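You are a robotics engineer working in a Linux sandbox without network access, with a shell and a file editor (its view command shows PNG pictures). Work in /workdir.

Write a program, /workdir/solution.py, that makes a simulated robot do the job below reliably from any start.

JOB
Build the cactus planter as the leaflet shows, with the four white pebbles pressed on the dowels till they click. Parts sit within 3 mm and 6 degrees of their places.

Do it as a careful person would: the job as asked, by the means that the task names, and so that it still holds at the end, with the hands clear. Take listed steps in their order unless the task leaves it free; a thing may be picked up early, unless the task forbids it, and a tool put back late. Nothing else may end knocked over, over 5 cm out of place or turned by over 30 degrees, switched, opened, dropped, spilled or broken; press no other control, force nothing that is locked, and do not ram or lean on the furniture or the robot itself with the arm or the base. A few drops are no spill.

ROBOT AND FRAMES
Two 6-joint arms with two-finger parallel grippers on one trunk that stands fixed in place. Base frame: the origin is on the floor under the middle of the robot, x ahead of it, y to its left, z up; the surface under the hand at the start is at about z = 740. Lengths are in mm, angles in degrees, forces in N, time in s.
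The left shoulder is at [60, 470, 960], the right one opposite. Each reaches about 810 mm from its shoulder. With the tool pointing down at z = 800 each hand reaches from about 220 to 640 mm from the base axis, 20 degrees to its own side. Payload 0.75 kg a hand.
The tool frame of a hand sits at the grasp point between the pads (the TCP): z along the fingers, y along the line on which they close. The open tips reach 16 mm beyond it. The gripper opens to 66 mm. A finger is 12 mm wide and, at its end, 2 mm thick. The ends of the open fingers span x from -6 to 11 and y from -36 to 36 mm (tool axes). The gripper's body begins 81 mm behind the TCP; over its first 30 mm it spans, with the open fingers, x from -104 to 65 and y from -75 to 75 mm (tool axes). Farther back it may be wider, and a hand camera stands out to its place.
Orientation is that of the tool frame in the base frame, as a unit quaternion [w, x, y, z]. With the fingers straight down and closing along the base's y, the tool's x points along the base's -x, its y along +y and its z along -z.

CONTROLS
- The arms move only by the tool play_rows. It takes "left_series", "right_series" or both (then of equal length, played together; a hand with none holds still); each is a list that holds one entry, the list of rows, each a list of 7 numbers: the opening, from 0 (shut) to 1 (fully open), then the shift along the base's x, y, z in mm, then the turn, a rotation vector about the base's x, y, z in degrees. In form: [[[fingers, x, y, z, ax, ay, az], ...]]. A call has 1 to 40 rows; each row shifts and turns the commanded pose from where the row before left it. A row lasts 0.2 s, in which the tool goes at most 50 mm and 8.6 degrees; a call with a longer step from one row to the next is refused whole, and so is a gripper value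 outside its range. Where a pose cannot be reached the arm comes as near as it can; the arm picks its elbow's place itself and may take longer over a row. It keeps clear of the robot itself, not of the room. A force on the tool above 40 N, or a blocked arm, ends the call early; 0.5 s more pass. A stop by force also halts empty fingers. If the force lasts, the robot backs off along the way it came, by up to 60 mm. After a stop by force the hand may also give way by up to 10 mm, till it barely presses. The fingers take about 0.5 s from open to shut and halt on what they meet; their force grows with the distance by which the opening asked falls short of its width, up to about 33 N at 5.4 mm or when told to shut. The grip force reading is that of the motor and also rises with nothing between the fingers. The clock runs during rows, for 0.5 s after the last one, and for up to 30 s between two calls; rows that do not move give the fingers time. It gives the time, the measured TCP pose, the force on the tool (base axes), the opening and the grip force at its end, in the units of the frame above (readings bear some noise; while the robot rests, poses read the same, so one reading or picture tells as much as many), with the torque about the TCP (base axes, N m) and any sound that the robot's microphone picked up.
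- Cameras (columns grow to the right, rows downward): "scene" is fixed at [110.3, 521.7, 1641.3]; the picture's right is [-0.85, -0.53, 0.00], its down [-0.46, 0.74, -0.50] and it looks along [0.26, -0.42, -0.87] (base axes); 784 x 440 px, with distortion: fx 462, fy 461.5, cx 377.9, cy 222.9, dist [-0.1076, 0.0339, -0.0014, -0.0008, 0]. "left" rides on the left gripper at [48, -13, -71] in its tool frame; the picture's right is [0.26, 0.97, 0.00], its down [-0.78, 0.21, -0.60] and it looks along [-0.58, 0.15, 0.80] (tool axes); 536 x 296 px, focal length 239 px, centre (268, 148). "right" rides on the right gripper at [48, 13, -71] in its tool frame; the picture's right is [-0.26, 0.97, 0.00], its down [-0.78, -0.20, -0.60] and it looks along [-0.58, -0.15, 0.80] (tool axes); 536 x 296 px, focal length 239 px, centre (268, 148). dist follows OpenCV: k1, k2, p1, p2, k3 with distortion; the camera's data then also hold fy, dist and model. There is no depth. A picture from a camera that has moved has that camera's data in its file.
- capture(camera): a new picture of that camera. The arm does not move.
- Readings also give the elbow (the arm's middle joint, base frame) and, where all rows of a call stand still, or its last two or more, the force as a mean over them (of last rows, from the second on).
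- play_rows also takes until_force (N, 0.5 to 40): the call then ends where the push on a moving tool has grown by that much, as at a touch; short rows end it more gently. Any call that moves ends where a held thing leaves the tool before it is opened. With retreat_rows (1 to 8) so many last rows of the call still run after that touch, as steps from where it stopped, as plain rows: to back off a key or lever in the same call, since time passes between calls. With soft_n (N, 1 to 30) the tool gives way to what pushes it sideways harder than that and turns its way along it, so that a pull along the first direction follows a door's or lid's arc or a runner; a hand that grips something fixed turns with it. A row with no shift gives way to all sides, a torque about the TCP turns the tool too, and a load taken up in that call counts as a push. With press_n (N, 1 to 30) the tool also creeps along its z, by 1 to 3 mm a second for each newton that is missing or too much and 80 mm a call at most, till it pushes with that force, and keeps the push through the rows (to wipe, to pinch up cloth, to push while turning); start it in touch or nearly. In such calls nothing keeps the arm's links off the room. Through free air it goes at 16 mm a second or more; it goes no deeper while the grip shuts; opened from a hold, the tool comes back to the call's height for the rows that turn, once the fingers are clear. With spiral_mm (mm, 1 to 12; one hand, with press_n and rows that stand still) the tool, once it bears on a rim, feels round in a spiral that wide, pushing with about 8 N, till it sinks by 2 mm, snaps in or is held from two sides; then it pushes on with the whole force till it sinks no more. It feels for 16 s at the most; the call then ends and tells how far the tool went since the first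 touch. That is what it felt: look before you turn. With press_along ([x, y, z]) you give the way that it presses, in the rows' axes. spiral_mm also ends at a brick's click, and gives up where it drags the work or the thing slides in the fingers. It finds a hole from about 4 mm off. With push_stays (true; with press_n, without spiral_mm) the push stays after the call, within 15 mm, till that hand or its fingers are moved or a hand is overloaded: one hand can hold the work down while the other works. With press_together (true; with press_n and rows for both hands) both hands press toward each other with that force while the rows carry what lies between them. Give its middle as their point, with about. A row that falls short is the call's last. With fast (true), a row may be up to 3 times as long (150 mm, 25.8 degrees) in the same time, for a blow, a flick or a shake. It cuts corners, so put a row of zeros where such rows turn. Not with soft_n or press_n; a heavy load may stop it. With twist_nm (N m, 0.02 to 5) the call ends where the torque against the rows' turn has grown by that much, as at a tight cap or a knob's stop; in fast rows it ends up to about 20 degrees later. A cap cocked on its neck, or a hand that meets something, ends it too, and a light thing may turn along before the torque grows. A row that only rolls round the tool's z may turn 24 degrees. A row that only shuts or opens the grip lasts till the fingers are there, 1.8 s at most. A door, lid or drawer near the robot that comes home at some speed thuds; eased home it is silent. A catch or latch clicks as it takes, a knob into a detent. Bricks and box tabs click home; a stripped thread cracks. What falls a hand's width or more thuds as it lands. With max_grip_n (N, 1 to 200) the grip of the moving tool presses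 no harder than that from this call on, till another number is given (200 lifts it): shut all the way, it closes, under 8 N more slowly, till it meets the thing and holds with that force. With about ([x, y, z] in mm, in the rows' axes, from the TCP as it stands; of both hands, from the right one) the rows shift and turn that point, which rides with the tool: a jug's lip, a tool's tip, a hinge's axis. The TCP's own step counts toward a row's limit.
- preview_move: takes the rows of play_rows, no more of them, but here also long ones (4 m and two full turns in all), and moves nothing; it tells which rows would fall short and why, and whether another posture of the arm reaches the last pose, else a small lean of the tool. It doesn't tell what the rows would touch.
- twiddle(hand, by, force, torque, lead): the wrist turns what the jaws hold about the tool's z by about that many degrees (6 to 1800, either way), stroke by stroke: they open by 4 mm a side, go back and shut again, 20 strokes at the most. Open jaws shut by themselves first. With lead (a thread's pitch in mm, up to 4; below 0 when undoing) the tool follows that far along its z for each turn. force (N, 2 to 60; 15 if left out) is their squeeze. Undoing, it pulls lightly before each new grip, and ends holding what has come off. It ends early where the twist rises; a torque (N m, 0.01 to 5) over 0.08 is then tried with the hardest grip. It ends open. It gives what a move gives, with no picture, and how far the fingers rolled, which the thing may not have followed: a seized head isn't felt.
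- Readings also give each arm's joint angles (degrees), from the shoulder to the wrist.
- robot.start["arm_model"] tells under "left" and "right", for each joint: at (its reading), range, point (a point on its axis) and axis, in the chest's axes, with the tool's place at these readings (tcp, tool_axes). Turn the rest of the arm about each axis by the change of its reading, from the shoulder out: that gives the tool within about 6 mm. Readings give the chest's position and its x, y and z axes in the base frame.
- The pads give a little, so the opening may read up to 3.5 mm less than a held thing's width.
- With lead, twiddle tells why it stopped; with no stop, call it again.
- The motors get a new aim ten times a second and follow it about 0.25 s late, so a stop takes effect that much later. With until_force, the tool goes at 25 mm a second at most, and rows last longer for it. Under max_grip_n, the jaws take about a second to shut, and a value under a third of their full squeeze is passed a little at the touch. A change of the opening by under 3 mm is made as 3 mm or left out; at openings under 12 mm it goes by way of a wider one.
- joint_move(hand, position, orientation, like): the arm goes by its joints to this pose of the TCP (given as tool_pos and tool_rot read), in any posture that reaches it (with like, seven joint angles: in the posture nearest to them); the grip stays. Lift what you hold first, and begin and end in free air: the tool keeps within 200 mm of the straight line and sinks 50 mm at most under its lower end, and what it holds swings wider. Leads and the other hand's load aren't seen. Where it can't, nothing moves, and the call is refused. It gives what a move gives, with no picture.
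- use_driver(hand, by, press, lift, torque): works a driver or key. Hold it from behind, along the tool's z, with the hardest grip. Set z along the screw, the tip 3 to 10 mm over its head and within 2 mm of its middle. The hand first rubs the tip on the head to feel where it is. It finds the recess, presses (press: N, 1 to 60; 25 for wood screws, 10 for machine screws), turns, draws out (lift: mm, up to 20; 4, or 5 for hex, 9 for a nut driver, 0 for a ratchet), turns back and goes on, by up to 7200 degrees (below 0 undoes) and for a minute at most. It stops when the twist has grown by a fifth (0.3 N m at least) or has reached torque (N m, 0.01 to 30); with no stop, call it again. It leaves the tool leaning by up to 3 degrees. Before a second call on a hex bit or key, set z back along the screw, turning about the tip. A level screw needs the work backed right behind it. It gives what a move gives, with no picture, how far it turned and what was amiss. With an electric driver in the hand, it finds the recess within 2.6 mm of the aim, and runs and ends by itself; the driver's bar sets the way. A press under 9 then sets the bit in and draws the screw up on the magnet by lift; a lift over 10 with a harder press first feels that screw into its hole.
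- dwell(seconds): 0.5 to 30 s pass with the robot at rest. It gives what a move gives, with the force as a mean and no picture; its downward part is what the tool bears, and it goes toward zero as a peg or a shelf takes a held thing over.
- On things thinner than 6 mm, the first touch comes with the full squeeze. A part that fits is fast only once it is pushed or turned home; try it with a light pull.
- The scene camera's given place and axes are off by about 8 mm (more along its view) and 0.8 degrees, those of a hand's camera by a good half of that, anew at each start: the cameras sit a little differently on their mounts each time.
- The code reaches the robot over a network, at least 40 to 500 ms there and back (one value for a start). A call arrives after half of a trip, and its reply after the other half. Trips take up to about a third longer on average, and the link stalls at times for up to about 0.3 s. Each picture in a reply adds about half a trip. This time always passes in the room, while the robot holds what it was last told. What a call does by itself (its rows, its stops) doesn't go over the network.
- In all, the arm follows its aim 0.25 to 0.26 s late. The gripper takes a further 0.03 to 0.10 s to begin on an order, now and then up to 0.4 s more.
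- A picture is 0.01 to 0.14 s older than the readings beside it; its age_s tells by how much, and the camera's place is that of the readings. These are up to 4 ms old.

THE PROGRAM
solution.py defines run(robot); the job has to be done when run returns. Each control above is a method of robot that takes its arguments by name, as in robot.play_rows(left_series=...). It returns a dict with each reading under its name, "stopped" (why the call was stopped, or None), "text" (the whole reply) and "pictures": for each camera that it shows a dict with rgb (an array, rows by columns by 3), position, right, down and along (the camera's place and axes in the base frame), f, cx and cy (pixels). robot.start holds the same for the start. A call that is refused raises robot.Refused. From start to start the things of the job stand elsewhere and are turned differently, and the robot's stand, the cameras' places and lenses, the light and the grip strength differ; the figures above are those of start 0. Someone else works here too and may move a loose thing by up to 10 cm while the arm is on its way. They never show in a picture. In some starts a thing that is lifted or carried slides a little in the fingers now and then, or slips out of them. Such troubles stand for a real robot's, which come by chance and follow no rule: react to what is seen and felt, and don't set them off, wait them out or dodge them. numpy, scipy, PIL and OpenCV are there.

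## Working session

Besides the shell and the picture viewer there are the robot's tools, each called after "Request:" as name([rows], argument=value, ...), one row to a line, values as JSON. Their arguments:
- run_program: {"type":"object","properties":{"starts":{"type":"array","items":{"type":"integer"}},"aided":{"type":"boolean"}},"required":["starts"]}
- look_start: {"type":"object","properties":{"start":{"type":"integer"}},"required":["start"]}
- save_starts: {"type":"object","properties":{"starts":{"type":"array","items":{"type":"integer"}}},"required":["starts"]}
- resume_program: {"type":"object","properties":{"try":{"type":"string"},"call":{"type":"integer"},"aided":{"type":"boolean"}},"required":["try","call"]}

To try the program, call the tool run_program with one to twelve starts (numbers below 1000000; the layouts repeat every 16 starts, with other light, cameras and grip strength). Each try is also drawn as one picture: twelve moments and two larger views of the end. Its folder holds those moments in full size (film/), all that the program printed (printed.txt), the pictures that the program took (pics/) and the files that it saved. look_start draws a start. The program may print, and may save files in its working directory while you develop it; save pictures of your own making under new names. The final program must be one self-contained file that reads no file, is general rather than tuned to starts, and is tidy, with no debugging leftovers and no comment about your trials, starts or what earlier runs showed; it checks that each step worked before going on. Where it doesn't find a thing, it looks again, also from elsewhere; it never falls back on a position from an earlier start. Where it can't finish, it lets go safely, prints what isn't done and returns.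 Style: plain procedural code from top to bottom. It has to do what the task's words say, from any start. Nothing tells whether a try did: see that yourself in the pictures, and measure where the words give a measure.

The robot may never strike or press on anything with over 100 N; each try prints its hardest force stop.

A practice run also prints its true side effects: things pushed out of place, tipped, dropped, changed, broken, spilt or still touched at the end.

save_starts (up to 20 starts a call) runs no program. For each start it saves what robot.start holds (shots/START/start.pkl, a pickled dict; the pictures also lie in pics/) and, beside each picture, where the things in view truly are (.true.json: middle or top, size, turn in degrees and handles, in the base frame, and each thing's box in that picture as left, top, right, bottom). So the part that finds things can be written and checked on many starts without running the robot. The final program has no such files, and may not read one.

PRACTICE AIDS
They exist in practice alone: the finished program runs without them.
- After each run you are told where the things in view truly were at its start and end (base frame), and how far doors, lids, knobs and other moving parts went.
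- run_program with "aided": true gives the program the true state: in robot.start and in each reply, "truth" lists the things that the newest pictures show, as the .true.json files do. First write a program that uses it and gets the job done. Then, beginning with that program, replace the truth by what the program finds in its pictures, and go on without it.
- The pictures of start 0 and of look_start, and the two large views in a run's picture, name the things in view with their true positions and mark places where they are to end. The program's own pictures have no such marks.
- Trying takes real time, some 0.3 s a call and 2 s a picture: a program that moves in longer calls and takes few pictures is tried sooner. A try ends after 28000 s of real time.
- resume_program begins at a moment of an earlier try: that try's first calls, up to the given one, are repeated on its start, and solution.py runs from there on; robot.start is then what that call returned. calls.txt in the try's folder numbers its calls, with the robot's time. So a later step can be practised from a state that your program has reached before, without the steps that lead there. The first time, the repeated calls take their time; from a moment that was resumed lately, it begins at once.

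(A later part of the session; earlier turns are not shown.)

```bash
cd /workdir && wc src/* && cat src/p1*.py src/p2*.py src/p3*.py
```

```text
   146    656   5027 src/p1_geometry.py
   128    832   6050 src/p2_shapes.py
   183   1094   8394 src/p3_motion.py
   364   2035  17172 src/p4_vision.py
   312   2136  16179 src/p5_find.py
   388   2899  21209 src/p6_plan.py
   233   1417  11015 src/p7_look.py
   394   2496  19699 src/p8_handle.py
   146    763   6560 src/p9_job.py
  2294  14328 111305 total
"""Builds the cactus planter: slats over the dowels, pebbles, gravel bed, cacti.

The hand cameras first survey the table. These pictures calibrate both arms and show
where the parts lie. Each part is then looked at from nearby, taken, put in its place
and checked. Lengths are in mm, angles in radians, poses are 4 x 4 matrices.
"""
from contextlib import suppress
from copy import copy
from itertools import product
from types import SimpleNamespace

import cv2
import numpy as np
from scipy.optimize import linear_sum_assignment
from scipy.spatial import ConvexHull
from scipy.spatial.transform import Rotation

cv2.setNumThreads(1)

DEG = np.pi / 180
TABLE = 740.0
HANDS = ("left", "right")
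SIDE = {"left": -1, "right": 1}
UP = np.array([0.0, 0.0, 1.0])


def say(*words): #dev
    with open("dev.txt", "a") as f: print(*[np.round(w, 2) if isinstance(w, (float, np.ndarray, list)) else w for w in words], file=f) #dev
class Trouble(Exception):
    """A step did not work out."""


# ---------------------------------------------------------------- poses

def turn(axis, angle):
    """The pose that turns about x, y or z (axis 0, 1 or 2); angle may be an array."""
    angle = np.asarray(angle, float)
    out = np.tile(np.eye(4), angle.shape + (1, 1))
    i, j = (axis + 1) % 3, (axis + 2) % 3
    out[..., i, i] = out[..., j, j] = np.cos(angle)
    out[..., j, i] = np.sin(angle)
    out[..., i, j] = -np.sin(angle)
    return out


def shift(x=0.0, y=0.0, z=0.0):
    out = np.eye(4)
    out[:3, 3] = x, y, z
    return out


def nudge(step):
    """The pose given by a rotation vector and a shift."""
    out = shift(*step[3:])
    out[:3, :3] = cv2.Rodrigues(np.array(step[:3], float))[0]
    return out


def pose_from(axes, place):
    out = shift(*place)
    out[:3, :3] = Rotation.from_matrix(axes).as_matrix()
    return out


def step_of(pose):
    """The inverse of nudge."""
    return np.r_[Rotation.from_matrix(pose[:3, :3]).as_rotvec(), pose[:3, 3]]


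def inverse(pose):
    return np.linalg.inv(pose)


def apply(pose, points):
    return np.asarray(points, float) @ pose[:3, :3].T + pose[:3, 3]


def length(vectors):
    return np.linalg.norm(vectors, axis=-1)


def yaw_of(pose):
    return np.arctan2(pose[1, 0], pose[0, 0])


def lean_of(pose):
    """The angle between the pose's z axis and the vertical."""
    return np.arccos(np.clip(pose[2, 2], -1, 1))


def flat_pose(x, y, z, yaw):
    return shift(x, y, z) @ turn(2, yaw)


# ---------------------------------------------------------------- the arms

ELBOW_AHEAD = 59.55
WRIST_TO_TCP = 199.7
TOOL_DOWN = turn(1, np.pi)
JOINT_LOW = np.array([-170, -100, 17, -150, 12, -168]) * DEG
JOINT_HIGH = np.array([170, 68.5, 160, 150, 120, 168]) * DEG
PAD_X = 3.0
TIP_Z = 16.0
FULL_OPENING = 66.0


def stated_build(hand):
    """An arm's geometry as its readings assume it; mount is the camera's pose in the tool frame."""
    side = SIDE[hand]
    axes = np.array([[-0.2564 * side, 0.9666, 0.0], [-0.7757, -0.2060 * side, -0.5967],
                     [-0.5768, -0.1528 * side, 0.8025]])
    return SimpleNamespace(side=side, shoulder=shift(60, -470 * side, 960), upper=300.0, fore=300.0,
                           offsets=np.zeros(6), mount=pose_from(axes.T, (48.15, 12.85 * side, -71.15)))


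def arm_links(build, joints):
    """The frames after each of the six joints."""
    angles = np.moveaxis(joints + build.offsets, -1, 0)
    links = [build.shoulder @ turn(2, build.side * angles[0])]
    links.append(links[-1] @ turn(1, angles[1]))
    links.append(links[-1] @ shift(ELBOW_AHEAD, 0, build.upper) @ turn(1, angles[2] - np.pi / 2))
    links.append(links[-1] @ shift(build.fore) @ turn(0, build.side * angles[3]))
    links.append(links[-1] @ turn(1, angles[4]))
    links.append(links[-1] @ turn(0, build.side * angles[5]))
    return links


def tool_at(build, joints):
    return arm_links(build, joints)[-1] @ shift(WRIST_TO_TCP) @ turn(1, np.pi / 2)


def joints_for(build, tool):
    """Joint readings for one or many tool poses; a pose out of reach gives a straight arm."""
    tool = inverse(build.shoulder) @ tool
    wrist = tool[..., :3, 3] - WRIST_TO_TCP * tool[..., :3, 2]
    heading = np.arctan2(wrist[..., 1], wrist[..., 0])
    rise = np.arctan2(wrist[..., 2], length(wrist[..., :2]))
    span, upper, fore = length(wrist), np.hypot(ELBOW_AHEAD, build.upper), build.fore
    over = np.arccos(np.clip((upper**2 + span**2 - fore**2) / (2 * upper * span), -1, 1))
    under = np.arccos(np.clip((fore**2 + span**2 - upper**2) / (2 * fore * span), -1, 1))
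    lift = np.arctan2(build.upper, ELBOW_AHEAD) - rise - over
    rest = turn(1, rise - under) @ turn(2, -heading) @ tool @ turn(1, -np.pi / 2)
    return np.stack([build.side * heading, lift, np.pi / 2 + under - rise - lift,
                     build.side * np.arctan2(rest[..., 1, 0], -rest[..., 2, 0]),
                     np.arccos(np.clip(rest[..., 0, 0], -1, 1)),
                     build.side * np.arctan2(rest[..., 0, 1], rest[..., 0, 2])], -1) - build.offsets


# ---------------------------------------------------------------- shapes

PLATE = 17.0
SLAT = 13.0
DOWEL_TOP = 67.0
DOWELS = np.array([[83.0, 38.0], [83.0, -38.0], [-83.0, 38.0], [-83.0, -38.0]])
BED = (140.0, 50.0, 52.0)
HOLE_PITCH = 46.0
STEM = 16.5
PEBBLE = 20.0


def solid(corners, colour, rounding=0.0):
    """A convex piece: its face planes, and points along its edges with the faces that meet there."""
    corners = np.array(corners, float)
    hull = ConvexHull(corners)
    normals = hull.equations[:, :3]
    points, ways, faces = [], [], []
    for i, triangle in enumerate(hull.simplices):
        for k, j in enumerate(hull.neighbors[i]):
            if j > i and normals[i] @ normals[j] < 0.99999:
                start, end = corners[np.delete(triangle, k)]
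                count = int(np.ceil(length(end - start) / 4))
                points += [start + (end - start) * (n + 0.5) / count for n in range(count)]
                ways += [(end - start) / count] * count
                faces += [normals[[i, j]]] * count
    centre = (corners.max(0) + corners.min(0)) / 2
    return SimpleNamespace(colour=colour, corners=corners[hull.vertices], centre=centre, rounding=rounding,
                           radius=length(corners - centre).max(),
                           planes=np.unique(hull.equations.round(5), axis=0),
                           points=np.array(points), ways=np.array(ways), faces=np.array(faces))


def circle(count):
    angles = np.arange(count) * 2 * np.pi / count
    return np.c_[np.cos(angles), np.sin(angles), np.zeros(count)]


def block(size, colour, at=(0, 0, 0), rounding=0.6):
    signs = np.array([[x, y, z] for x in (-1, 1) for y in (-1, 1) for z in (-1, 1)])
    return solid(signs * np.array(size) / 2 + at, colour, rounding)


def turned(profile, colour, at=(0, 0, 0), section=circle(16)):
    """A piece as from a lathe, given by pairs of height and radius."""
    return solid(np.vstack([section * radius + height * UP for height, radius in profile]) + at, colour)


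def hole(x, y, z, radius=4.6):
    """The rim of a hole in a level face."""
    rim = circle(16) * radius
    return SimpleNamespace(colour="hole", corners=rim + [x, y, z], centre=np.array([x, y, z], float),
                           radius=radius, rounding=0.0, planes=None, points=rim + [x, y, z],
                           ways=np.cross(UP, rim) * np.pi / 8, faces=np.tile([UP, -UP], (16, 1, 1)))


def slat_shape(size, colour):
    return [block((size, 22, SLAT), colour, rounding=1.2)] + [
        hole(end * (size / 2 - 12), 0, face * SLAT / 2) for end in (-1, 1) for face in (-1, 1)]


def stone(size, lumps, profile, colour):
    """A lumpy oval piece; lumps are the first three harmonics of its girth, in per cent."""
    girth = 1 + np.hstack([circle(24)[np.arange(24) * k % 24, :2] for k in (1, 2, 3)]) @ lumps / 100
    return turned(np.array(profile) * [size[2] / 2, 1], colour, section=circle(24) * girth[:, None] * size / 2)


def pebble_shape():
    profile = [(-1, 0.71), (-0.85, 0.84), (-0.6, 0.94), (-0.2, 1), (0.2, 1), (0.6, 0.95), (0.85, 0.85), (1, 0.74)]
    return [stone((24.7, 22.9, PEBBLE), (0, 0, 0, 0, 0, 3.6), profile, "white"), hole(0, 0, -PEBBLE / 2, 4.4)]


def cactus_shape(size, lumps, colour, flower=None):
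    profile = [(-1, 0.76), (-0.9, 0.84), (-0.7, 0.92), (-0.4, 0.98), (0, 1), (0.4, 0.94), (0.7, 0.795), (0.9, 0.58), (1, 0.35)]
    pieces = [stone(size, lumps, profile, colour),
              turned([(-STEM, 3.4), (1 - STEM, 3.95), (0, 3.95)], "wood", at=-UP * size[2] / 2)]
    if flower:
        pieces.append(turned([(0, 2.6), (4.5, 7)], flower, at=UP * size[2] / 2))
    return pieces


SHAPES = {
    "slat board": [block((260, 240, 8), "blue")],
    "cactus board": [block((230, 210, 8), "blue"), block((200, 30, 18), "rail", at=(0, 74.5, 13))],
    "base": [block((196, 106, PLATE - 2.6), "orange", at=(0, 0, 1.3))] + [
        turned([(PLATE, 4), (DOWEL_TOP - 1.5, 4), (DOWEL_TOP, 3)], "wood", at=(x, y, -PLATE / 2), section=circle(12))
        for x, y in DOWELS],
    "long slat": slat_shape(190, "dark"),
    "short slat": slat_shape(100, "red"),
    "pebble": pebble_shape(),
    "bed": [block(BED, "grey")] + [hole(n * HOLE_PITCH, 0, BED[2] / 2) for n in (-1, 0, 1)],
    "round cactus": cactus_shape((31.9, 28.9, 29.5), (-2.3, -1.5, 0, -0.2, -1.5, -3.1), "lime", "pink"),
    "tall cactus": cactus_shape((24.6, 20.5, 53.1), (2.3, 1.0, 0, -0.45, 3.5, -0.8), "green"),
    "flat cactus": cactus_shape((33.4, 17.3, 40.4), (3.4, 1.5, 0, -0.2, 1.7, -1.9), "teal", "yellow"),
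}
CORNERS = {kind: np.vstack([piece.corners for piece in pieces]) for kind, pieces in SHAPES.items()}


def finger_shape(side):
    """One finger of the shut gripper, from rows of z and the spans in x and y there."""
    rows = [(15.5, (-1.5, 7.5), (0, 2.6)), (-17, (-11, 15), (2.2, 15.5)), (-36, (-20, 19.5), (5.5, 22.5)),
            (-48, (-24, 27), (6, 28)), (-85, (-20, 20), (5, 25))]
    return [solid([[x, side * y, z] for z, xs, ys in pair for x in xs for y in ys], "black")
            for pair in zip(rows, rows[1:])]


COLOURS = sorted({piece.colour for pieces in SHAPES.values() for piece in pieces})
FINGERS = {side: finger_shape(side) for side in (-1, 1)}


def hit_distances(piece, pose, eye, rays, swell=0.0):
    """How many ray lengths from the eye each ray enters the piece; infinite where it misses."""
    out = np.full(len(rays), np.inf)
    towards = apply(pose, piece.centre) - eye
    along = rays @ towards
    near = towards @ towards - along**2 / (rays**2).sum(1) < (piece.radius + 2 * abs(swell)) ** 2
    if piece.planes is None or not near.any():
        return out
    normals = piece.planes[:, :3] @ pose[:3, :3].T
    gaps = normals @ (eye - pose[:3, 3]) + piece.planes[:, 3] - swell
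    rates = rays[near] @ normals.T + 1e-9
    crossings = -gaps / rates
    enter = np.where(rates < 0, crossings, -np.inf).max(1)
    leave = np.where(rates > 0, crossings, np.inf).min(1)
    out[near] = np.where((enter < leave) & (leave > 0), enter, np.inf)
    return out


# ---------------------------------------------------------------- moving

FRICTION = np.array([0.3, 0.85, 0.45, 0.12, 0.12, 0.3]) * DEG
STICKY = np.array([0, 1, 0, 0, 0, 1])  # joints that are left leaning on their friction after a move
NIMBLE = [1, 3, 4, 5]  # joints that make the fine steps
NOD = np.array([0, 0.5, 0, 0, 0, 0]) * DEG
STIFFNESS = np.array([43, 265, 227, 10, 37, 10]) * 1000.0  # N mm a radian
PARKED = np.array([-18, -14, 107, 0, 87, -18]) * DEG
OVERRUN = 1.4 * DEG  # how far the aim may pass the limits within which poses are planned


def new_arm(hand):
    """joints are as read, aim is what the motors were last told, lead the part of it that overcomes friction."""
    return SimpleNamespace(hand=hand, stated=stated_build(hand), true=stated_build(hand), joints=None, aim=None,
                           lead=np.zeros(6), order=FULL_OPENING, opening=FULL_OPENING, load=0.0, held=None)


def tool_of(arm):
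    return tool_at(arm.true, arm.joints)


def listen(world, reply):
    world.clicks += any(word in str(reply.get("heard")) for word in ("snap", "click"))
    if "heard" in reply: say("HEARD", reply["heard"]) #dev
    return reply


def note(world, reply):
    world.time = reply["time"]
    for hand, arm in world.arms.items():
        axes = Rotation.from_quat(np.roll(reply[hand + "_tool_rot"], -1)).as_matrix()
        arm.joints = joints_for(arm.stated, pose_from(axes, reply[hand + "_tool_pos"]))
        arm.opening = reply[hand + "_gripper_width"]
        arm.load = reply[hand + "_ft_force"][2]
    return listen(world, reply)


def aim_for(joints):
    """The aim at which these joints rest in the middle of their friction, against gravity."""
    sag = np.zeros(np.shape(joints))
    sag[..., 1] = -0.65 - 1.25 * np.sin(joints[..., 1])
    sag[..., 2] = -0.57
    sag[..., 3] = 0.45 * np.sin(joints[..., 3])
    sag[..., 4] = -0.3 * np.sin(joints[..., 1] + joints[..., 2] + joints[..., 4])
    return joints + sag * DEG


def play(world, arm, aims):
    """Sends the motors through these aims, one a row."""
    rows = []
    for aim in np.clip(aims, JOINT_LOW - OVERRUN, JOINT_HIGH + OVERRUN):
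        before, after = tool_at(arm.stated, np.array([arm.aim, aim]))
        move = after[:3, 3] - before[:3, 3]
        spin = step_of(after @ inverse(before))[:3] / DEG
        parts = int(max(length(move) / 49, length(spin) / 8.4)) + 1
        rows += [np.r_[arm.order / FULL_OPENING, move / parts, spin / parts].tolist()] * parts
        arm.aim = aim
    for first in range(0, len(rows), 40):
        reply = note(world, world.robot.play_rows(**{arm.hand + "_series": [rows[first:first + 40]]}))
        stopped = reply["stopped"] or "out of reach" in reply["text"] and "it could not go that far"
        if stopped:
            anchor(world, arm, arm.joints)
        if arm.held and arm.opening < 3:
            stopped = "the held thing left the tool"
        if stopped:
            raise Trouble(f"the {arm.hand} arm stopped: {stopped}")


def anchor(world, arm, joints):
    """Goes to these joints, or else nearer to the parked ones, by an absolute move, after which the aim is known exactly."""
    for share in (0, 0.03, 0.1, 0.3):
        arm.aim, arm.lead = aim_for(np.clip(joints + share * (PARKED - joints), JOINT_LOW, JOINT_HIGH)), np.zeros(6)
        tool = tool_at(arm.stated, arm.aim)
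        with suppress(world.robot.Refused):
            return note(world, world.robot.joint_move(
                hand=arm.hand, position=tool[:3, 3].tolist(),
                orientation=np.roll(Rotation.from_matrix(tool[:3, :3]).as_quat(), 1).tolist(),
                like=np.insert(arm.aim / DEG, 2, 0).tolist()))
    raise Trouble(f"the {arm.hand} arm does not move")


def densely(waypoints, count=12):
    return np.vstack([waypoints[0]] + [np.linspace(a, b, count + 1)[1:] for a, b in zip(waypoints, waypoints[1:])])


def glide(world, arm, waypoints, pace=36.0):
    """Goes through joint waypoints at pace mm a row, pushing each joint through its friction."""
    path = densely([arm.joints, *waypoints])
    tools = tool_at(arm.stated, path)
    shifts = length(np.diff(tools[:, :3, 3], axis=0))
    turns = length(np.diff(tools[:, :3, :3], axis=0).reshape(-1, 9)) / np.sqrt(2)
    effort = np.r_[0, np.cumsum(np.maximum(shifts, turns / DEG * 4.7) / pace + 1e-9)]
    count = int(effort[-1]) + 3
    speeds = np.minimum(2.5, np.minimum(np.arange(count) + 1, count - np.arange(count)))
    marks = np.r_[0, np.cumsum(speeds)] / speeds.sum() * effort[-1]
    stops = np.column_stack([np.interp(marks, effort, angles) for angles in path.T])
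    push = np.tanh(np.diff(stops, axis=0) / speeds[:, None] * speeds.sum() / FRICTION * 3) * FRICTION
    aims = aim_for(stops[1:]) + push
    arm.lead = push[-1] * STICKY
    play(world, arm, [*aims, aims[-1], aim_for(stops[-1]) + arm.lead])


def between(start, end, share):
    """The pose this share of the straight way from start to end."""
    pose = nudge(np.r_[step_of(end @ inverse(start))[:3] * share, 0, 0, 0]) @ start
    pose[:3, 3] = start[:3, 3] + share * (end[:3, 3] - start[:3, 3])
    return pose


def line(arm, start, end):
    """Joint waypoints on the straight way between two tool poses."""
    step = step_of(inverse(start) @ end)
    shares = np.linspace(0, 1, int(max(length(step[3:]) / 12, length(step[:3]) / (4 * DEG))) + 2)[1:]
    tools = np.array([between(start, end, share) for share in shares])
    return np.clip(joints_for(arm.true, tools), JOINT_LOW - DEG, JOINT_HIGH + DEG)


def slide(world, arm, tool, pace=10.0):
    glide(world, arm, line(arm, tool_of(arm), tool), pace)


def twists(frame, origin):
    """How turns about and shifts along a frame's axes move a body, as seen at the origin."""
    axes = frame[:3, :3]
    return np.block([[axes, np.zeros((3, 3))], [np.cross(axes.T, origin - frame[:3, 3]).T, axes]])


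def joint_twists(build, joints, origin):
    return np.column_stack([twists(link, origin)[:, axis] * (1 if axis == 1 else build.side)
                            for link, axis in zip(arm_links(build, joints), (2, 1, 1, 0, 1, 0))])


def miss(arm, tool, point):
    """The turn and the shift, of a point of the tool frame, that are lacking to the wanted tool pose."""
    now = tool_of(arm)
    return np.r_[step_of(tool @ inverse(now))[:3], apply(tool, point) - apply(now, point)]


def fine_step(arm, point, wanted):
    """The change of the nimble joints that turns and shifts a point of the tool frame so; the tool may lean for it."""
    weights = np.array([25, 25, 100, 1, 1, 1])
    moves = joint_twists(arm.true, arm.joints, apply(tool_of(arm), point))[:, NIMBLE]
    step = np.zeros(6)
    step[NIMBLE] = np.linalg.lstsq(moves * weights[:, None], wanted * weights, rcond=None)[0]
    return step


def inch(world, arm, tool, point, rows=1):
    """A fine step, never upward, that brings a point of the tool frame nearer to its place.

    The motors ignore very small changes, so the step begins with a nod that stays within the shoulder's friction."""
    wanted = miss(arm, tool, point) * [0.5, 0.5, 0.6, 0.5, 0.5, 1]
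    wanted[5] = min(wanted[5], 0)
    step = fine_step(arm, point, wanted)
    lead = arm.lead.copy()
    lead[1] = max(lead[1], 0.75 * FRICTION[1])
    if abs(step[5]) > 0.2 * DEG:
        lead[5] = 0.75 * FRICTION[5] * np.sign(step[5])
    aims = arm.aim + lead - arm.lead + np.outer(np.arange(1, rows + 1) / rows, step)
    arm.lead = lead
    play(world, arm, [aims[0] - NOD, *aims, aims[-1]])


def wiggle(world, arm, point, radius):
    """Leads a point of the tool frame round in a level spiral and back, twisting the tool a little."""
    shares = np.arange(1, 25) / 24
    angles = shares * 7 * np.pi
    steps = [fine_step(arm, point, np.r_[0, 0, 0.2 * DEG * np.sin(0.6 * angle), np.cos(angle), np.sin(angle), 0])
             * radius * np.sqrt(share) for share, angle in zip(shares, angles)]
    play(world, arm, [*(arm.aim + steps), arm.aim, arm.aim])


def push(world, arm, point, force):
    """Presses a point of the tool frame straight down, by aiming each joint as far on as that force bends it."""
    bend = -force * joint_twists(arm.true, arm.joints, apply(tool_of(arm), point))[5] / STIFFNESS
    play(world, arm, arm.aim + np.outer([0.25, 0.5, 0.75, 1, 1], bend))


def set_opening(world, arm, opening):
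    arm.order = min(opening, FULL_OPENING)
    play(world, arm, [arm.aim] * 2)
```

```bash
cd /workdir && cat src/p7*.py
```

```text
# ---------------------------------------------------------------- getting about and looking

SURVEY = DEG * np.array([
    [-10, 10, 102, 26, 97, -10], [13, 3, 94, 10, 104, 0], [15, 26, 83, -1, 100, 46], [-22, 20, 84, 44, 71, 105],
    [-12, 8, 87, 36, 66, 134], [30, 35, 43, 31, 109, 47], [44, 33, 54, 35, 84, 59], [43, 45, 54, 33, 48, 38],
    [67, 20, 64, 1, 96, 48], [66, 28, 82, -39, 78, -116], [34, 34, 72, -34, 60, -140], [55, 35, 58, -28, 63, -111],
    [37, 49, 30, -10, 82, -149], [-8, 22, 75, -8, 86, -111]])


def raised(pose, height):
    return shift(z=height) @ pose


def hand_points(arm):
    """Points on the hand and on what it holds, in the tool frame; empty fingers may be at any opening."""
    if not arm.held:
        return np.vstack([BODY_POINTS] + [finger_points(opening) for opening in (10, 38, FULL_OPENING)])
    return np.vstack([BODY_POINTS, finger_points(arm.opening)]
                     + [apply(arm.held.pose, piece.points[::3]) for piece in SHAPES[arm.held.kind]])


def room_under(world, arm, tools):
    """For each tool pose, how far the hand and its load are above everything near."""
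    return headroom(widened(height_map(world, [arm.held]), 4), tools, hand_points(arm))


def route(world, arm, joints):
    """Joint waypoints to there that keep the hand and its load over everything: up, across and down."""
    heights, points = widened(height_map(world, [arm.held]), 4), hand_points(arm)
    start, end = tool_at(arm.true, np.array([arm.joints, joints]))
    rises = np.maximum(14 - headroom(heights, np.array([start, end]), points), 0)
    for extra in range(0, 200, 15):
        level = min(start[2, 3] + rises[0], end[2, 3] + rises[1]) + extra
        up, down = (raised(tool, max(rise, level - tool[2, 3])) for tool, rise in zip((start, end), rises))
        first, last = line(arm, start, up), line(arm, end, down)
        across = tool_at(arm.true, densely([first[-1], last[-1]], 50))
        if (headroom(heights, across, points) > 12).all():
            break
    return [*first, *last[::-1], joints]


def travel(world, arm, joints):
    for other in world.arms.values():
        if other is not arm and length(other.joints - PARKED) > 10 * DEG:
            glide(world, other, route(world, other, PARKED))
    glide(world, arm, route(world, arm, joints), pace=28.0 if arm.held else 36.0)


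def travel_to(world, arm, tool):
    travel(world, arm, np.clip(joints_for(arm.true, tool), JOINT_LOW, JOINT_HIGH))


def wake(world):
    """Gives both arms a known aim, and reads where on the hands the cameras are said to sit."""
    for arm in world.arms.values():
        anchor(world, arm, arm.joints - np.array([0, 5, 0, 0, 0, 0]) * DEG)
    note(world, world.robot.dwell(seconds=4))
    for hand, arm in world.arms.items():
        camera = stated_camera(world.robot.capture(camera=hand)["pictures"][hand])
        arm.stated.mount[:3, 3] = arm.true.mount[:3, 3] = apply(inverse(tool_at(arm.stated, arm.joints)), camera[:3, 3])
        say("mount", hand, arm.stated.mount[:3, 3] - stated_build(hand).mount[:3, 3]) #dev


def snap(world, arm):
    view = new_view(arm, listen(world, world.robot.capture(camera=arm.hand))["pictures"][arm.hand])
    arm.joints = view.joints
    return view


def look(world, arm):
    view = snap(world, arm)
    mask_fingers(view)
    paint(view)
    return view


BASE_DOUBT = doubts(3, 0.2, 0.05, 1.5)
PLAY = [doubts(0.5, 0.2, 0.1, 0.3)] * 3 + [doubts(0.4, 0.8, 0.5, 4), doubts(1.5, 0.3, 0.1, 1), doubts(0.7, 0.4, 0.7, 2)]


def refit(world, views, doubted, slack):
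    """Fits things, each with its doubt, that may have shifted by slack mm; returns the share of their outline that was found."""
    for thing, doubt in doubted:
        loosen(world, thing, doubt)
    things, saved, fits = [thing for thing, _ in doubted], snapshot(world), []
    before = [thing.pose for thing in things] #dev
    for reach in (slack, 0):
        restore(world, saved)
        adjust(world, views, things, reaches_for(views, things[0], reach))
        fits.append((support(world, views, things)[1], snapshot(world)))
    share, best = max(fits, key=lambda fit: fit[0])
    restore(world, best)
    for b, t in zip(before, things): say("  fit", world.robot and world.robot.n, t.kind, list(support(world, views, [t])), step_of(inverse(b) @ t.pose) / ([DEG] * 3 + [1] * 3), [f[0] for f in fits]) if t is things[0] or t.kind == "bed" else 0 #dev
    return share


def refit_planter(world, views, slack):
    """Fits the base with all that sits on it; the seats of the cacti go with the bed."""
    seats = [seat for seat in world.seats if seat.thing and seat.thing.holder is world.base]
    for seat in seats:
        if seat.kind != "bed":
            seat.thing.pose = flat_pose(*seat.pose[:3, 3], yaw_of(seat.thing.pose if seat.kind in STONES else seat.pose))
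    share = refit(world, views, [(world.base, BASE_DOUBT)] + [(seat.thing, PLAY[seat.stage]) for seat in seats], slack)
    for bed in [seat.thing for seat in seats if seat.kind == "bed"]:
        for seat, place in zip(world.seats[-3:], (-1, 0, 1)):
            seat.pose[:2, 3] = apply(bed.pose, [place * HOLE_PITCH, 0, 0])[:2]
    return share


def vantage(world, arm, turns, point, column=0.0, turn_costs=0.0):
    """The best tool pose, turned in one of these ways, whose camera shows the point in this column above the fingers.

    Its cost is returned too."""
    turns = turns.reshape(-1, 1, 4, 4)
    rays = (turns @ arm.true.mount)[..., :3, :3] @ [column, -0.3, 1]
    distances = np.arange(130, 260, 20)
    tools = np.repeat(turns, len(distances), 1)
    tools[..., :3, 3] = point - rays * distances[:, None] - turns[..., :3, :3] @ arm.true.mount[:3, 3]
    costs = (np.reshape(turn_costs, (-1, 1)) + np.tile((distances - 130) / 40, (len(turns), 1))).ravel()
    tools = tools.reshape(-1, 4, 4)
    ahead = np.maximum(10 - trunk_gap(tools), 0)
    tools[:, 0, 3] += ahead
    room = room_under(world, arm, tools)
    tools[:, 2, 3] += np.maximum(16 - room, 0)
    costs += ahead / 8 + 20 * ramp(room, 16, -50) + np.minimum(strain(arm, tools), 12)
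    return tools[costs.argmin()], costs.min()


def look_around(world, point, axis=UP):
    """Close views of the point from three sides, none square to the axis, by the arm that is better placed for them."""
    tilts = np.array([[a, b] for a in (-30, -15, 0, 15, 30) for b in (-25, 0, 25)]) * DEG
    plans = []
    for arm in world.arms.values():
        out, stops = point - arm.true.shoulder[:3, 3], []
        for spin in (-80, 0, 80):
            turns = turn(2, np.arctan2(out[1], out[0]) + spin * DEG) @ turn(1, tilts[:, 0]) @ turn(0, tilts[:, 1]) @ TOOL_DOWN
            facing = abs((turns @ arm.true.mount)[:, :3, :3] @ [0, -0.29, 0.96] @ axis)
            stops.append(vantage(world, arm, turns, point, 0, 4 * (tilts**2).sum(1) + 5 * ramp(facing, 0.6, 0.2)))
        plans.append((sum(cost for _, cost in stops) + 2 * (length(arm.joints - PARKED) < 10 * DEG), arm, stops))
    _, arm, stops = min(plans, key=lambda plan: plan[0])
    arm.order = FULL_OPENING
    views = []
    for tool, _ in sorted(stops, key=lambda stop: joints_for(arm.true, stop[0])[5] * np.sign(-arm.joints[5])):
        travel_to(world, arm, tool)
        views.append(look(world, arm))
    return views


def around(point, reach):
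    return point[0] - reach, point[0] + reach, point[1] - reach, point[1] + reach


def find_base(world, views, region):
    """Finds the base anew, with all that is on it; its ends keep their names."""
    base, before = world.base, world.base.pose
    for point, yaw in candidates(world, views, "base", region, 3):
        if recognise(world, views, base, point, yaw + np.pi * (np.cos(yaw - yaw_of(before)) < 0)) > FOUND:
            adjust(world, views, [base] + riders(world, base), [3, 2])
            return
    base.pose = before
    raise Trouble("the base is not to be seen")


def study(world, thing):
    """Looks from nearby how a loose part lies, or where it has gone; returns the part as it is now known."""
    for _ in range(2):
        point = thing.pose[:3, 3]
        views = look_around(world, point, thing.pose[:3, 2] if thing.kind == "pebble" else UP)
        if recognise(world, views, thing, point, yaw_of(thing.pose)) > FOUND and not overlaps(world, thing):
            if length(thing.pose[:2, 3] - point[:2]) < 20:
                return thing
            continue
        forget(world, thing)
        lacking = missing(world, thing.kind)
        discover(world, views, thing.kind, around(point, 130))
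        if missing(world, thing.kind) == lacking:
            break
        thing = world.things[-1]
    raise Trouble(f"the {thing.kind} is not where it was")


def confirm(world, seat, views):
    """Whether these views, or else closer ones, show the seat's part in it; if not, the seat is empty again."""
    point = pose_of(seat.thing)[:3, 3]
    seen, share = support(world, nearest_views(views, point, 8), [seat.thing])
    say("  there", seat.kind, seen, share) #dev
    if seen < 60 or share < 0.55:
        views = look_around(world, point)
        if refit_planter(world, views, 4) < 0.4:
            raise Trouble("the planter is not where it was")
        trials = [(seat.thing.pose @ move, doubts(1, 0.5, 0.3, 15)) for move in lookalikes(seat.kind)]
        if trials:
            seat.thing.pose = best_fit(world, views, [seat.thing], trials, 2).pose
        seen, share = support(world, views, [seat.thing])
        say("  there? close", seat.kind, seen, share) #dev
    if seen > 60 and share < 0.45:
        forget(world, seat.thing)
        seat.thing = None
    return seat.thing is not None


def survey(world):
    """Looks the whole table over, from other places each time, and brings what is known of it up to date."""
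    views = []
    for arm in world.arms.values():
        for joints in SURVEY:
            glide(world, arm, [joints + world.dice.uniform(-6, 6, 6) * [1, 0, 0, 1, 0, 2] * DEG * (world.surveys > 0)])
            views.append(snap(world, arm))
        glide(world, arm, [PARKED])
    world.surveys += 1
    if world.base is None:
        calibrate(world, views)
    else:
        for view in views:
            mask_fingers(view)
            paint(view)
        if refit_planter(world, nearest_views(views, world.base.pose[:3, 3], 10), 8) < 0.55:
            find_base(world, views, WHOLE_TABLE)
    filled = [seat for seat in world.seats if seat.thing]
    for seat in filled:
        if seat.stage == filled[-1].stage or seat.kind == "pebble":
            confirm(world, seat, views)
    for thing in loose_parts(world):
        forget(world, thing)
    for kind in KIT:
        if kind == "pebble":
            map_clutter(world, views)
        discover(world, views, kind)
    if loose_parts(world):
        adjust(world, views, loose_parts(world), [3, 2])
    say("survey", world.robot.n, "emptied", str([seat.kind for seat in filled if not seat.thing]), "missing", str([kind for kind in KIT if missing(world, kind)])) #dev
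```

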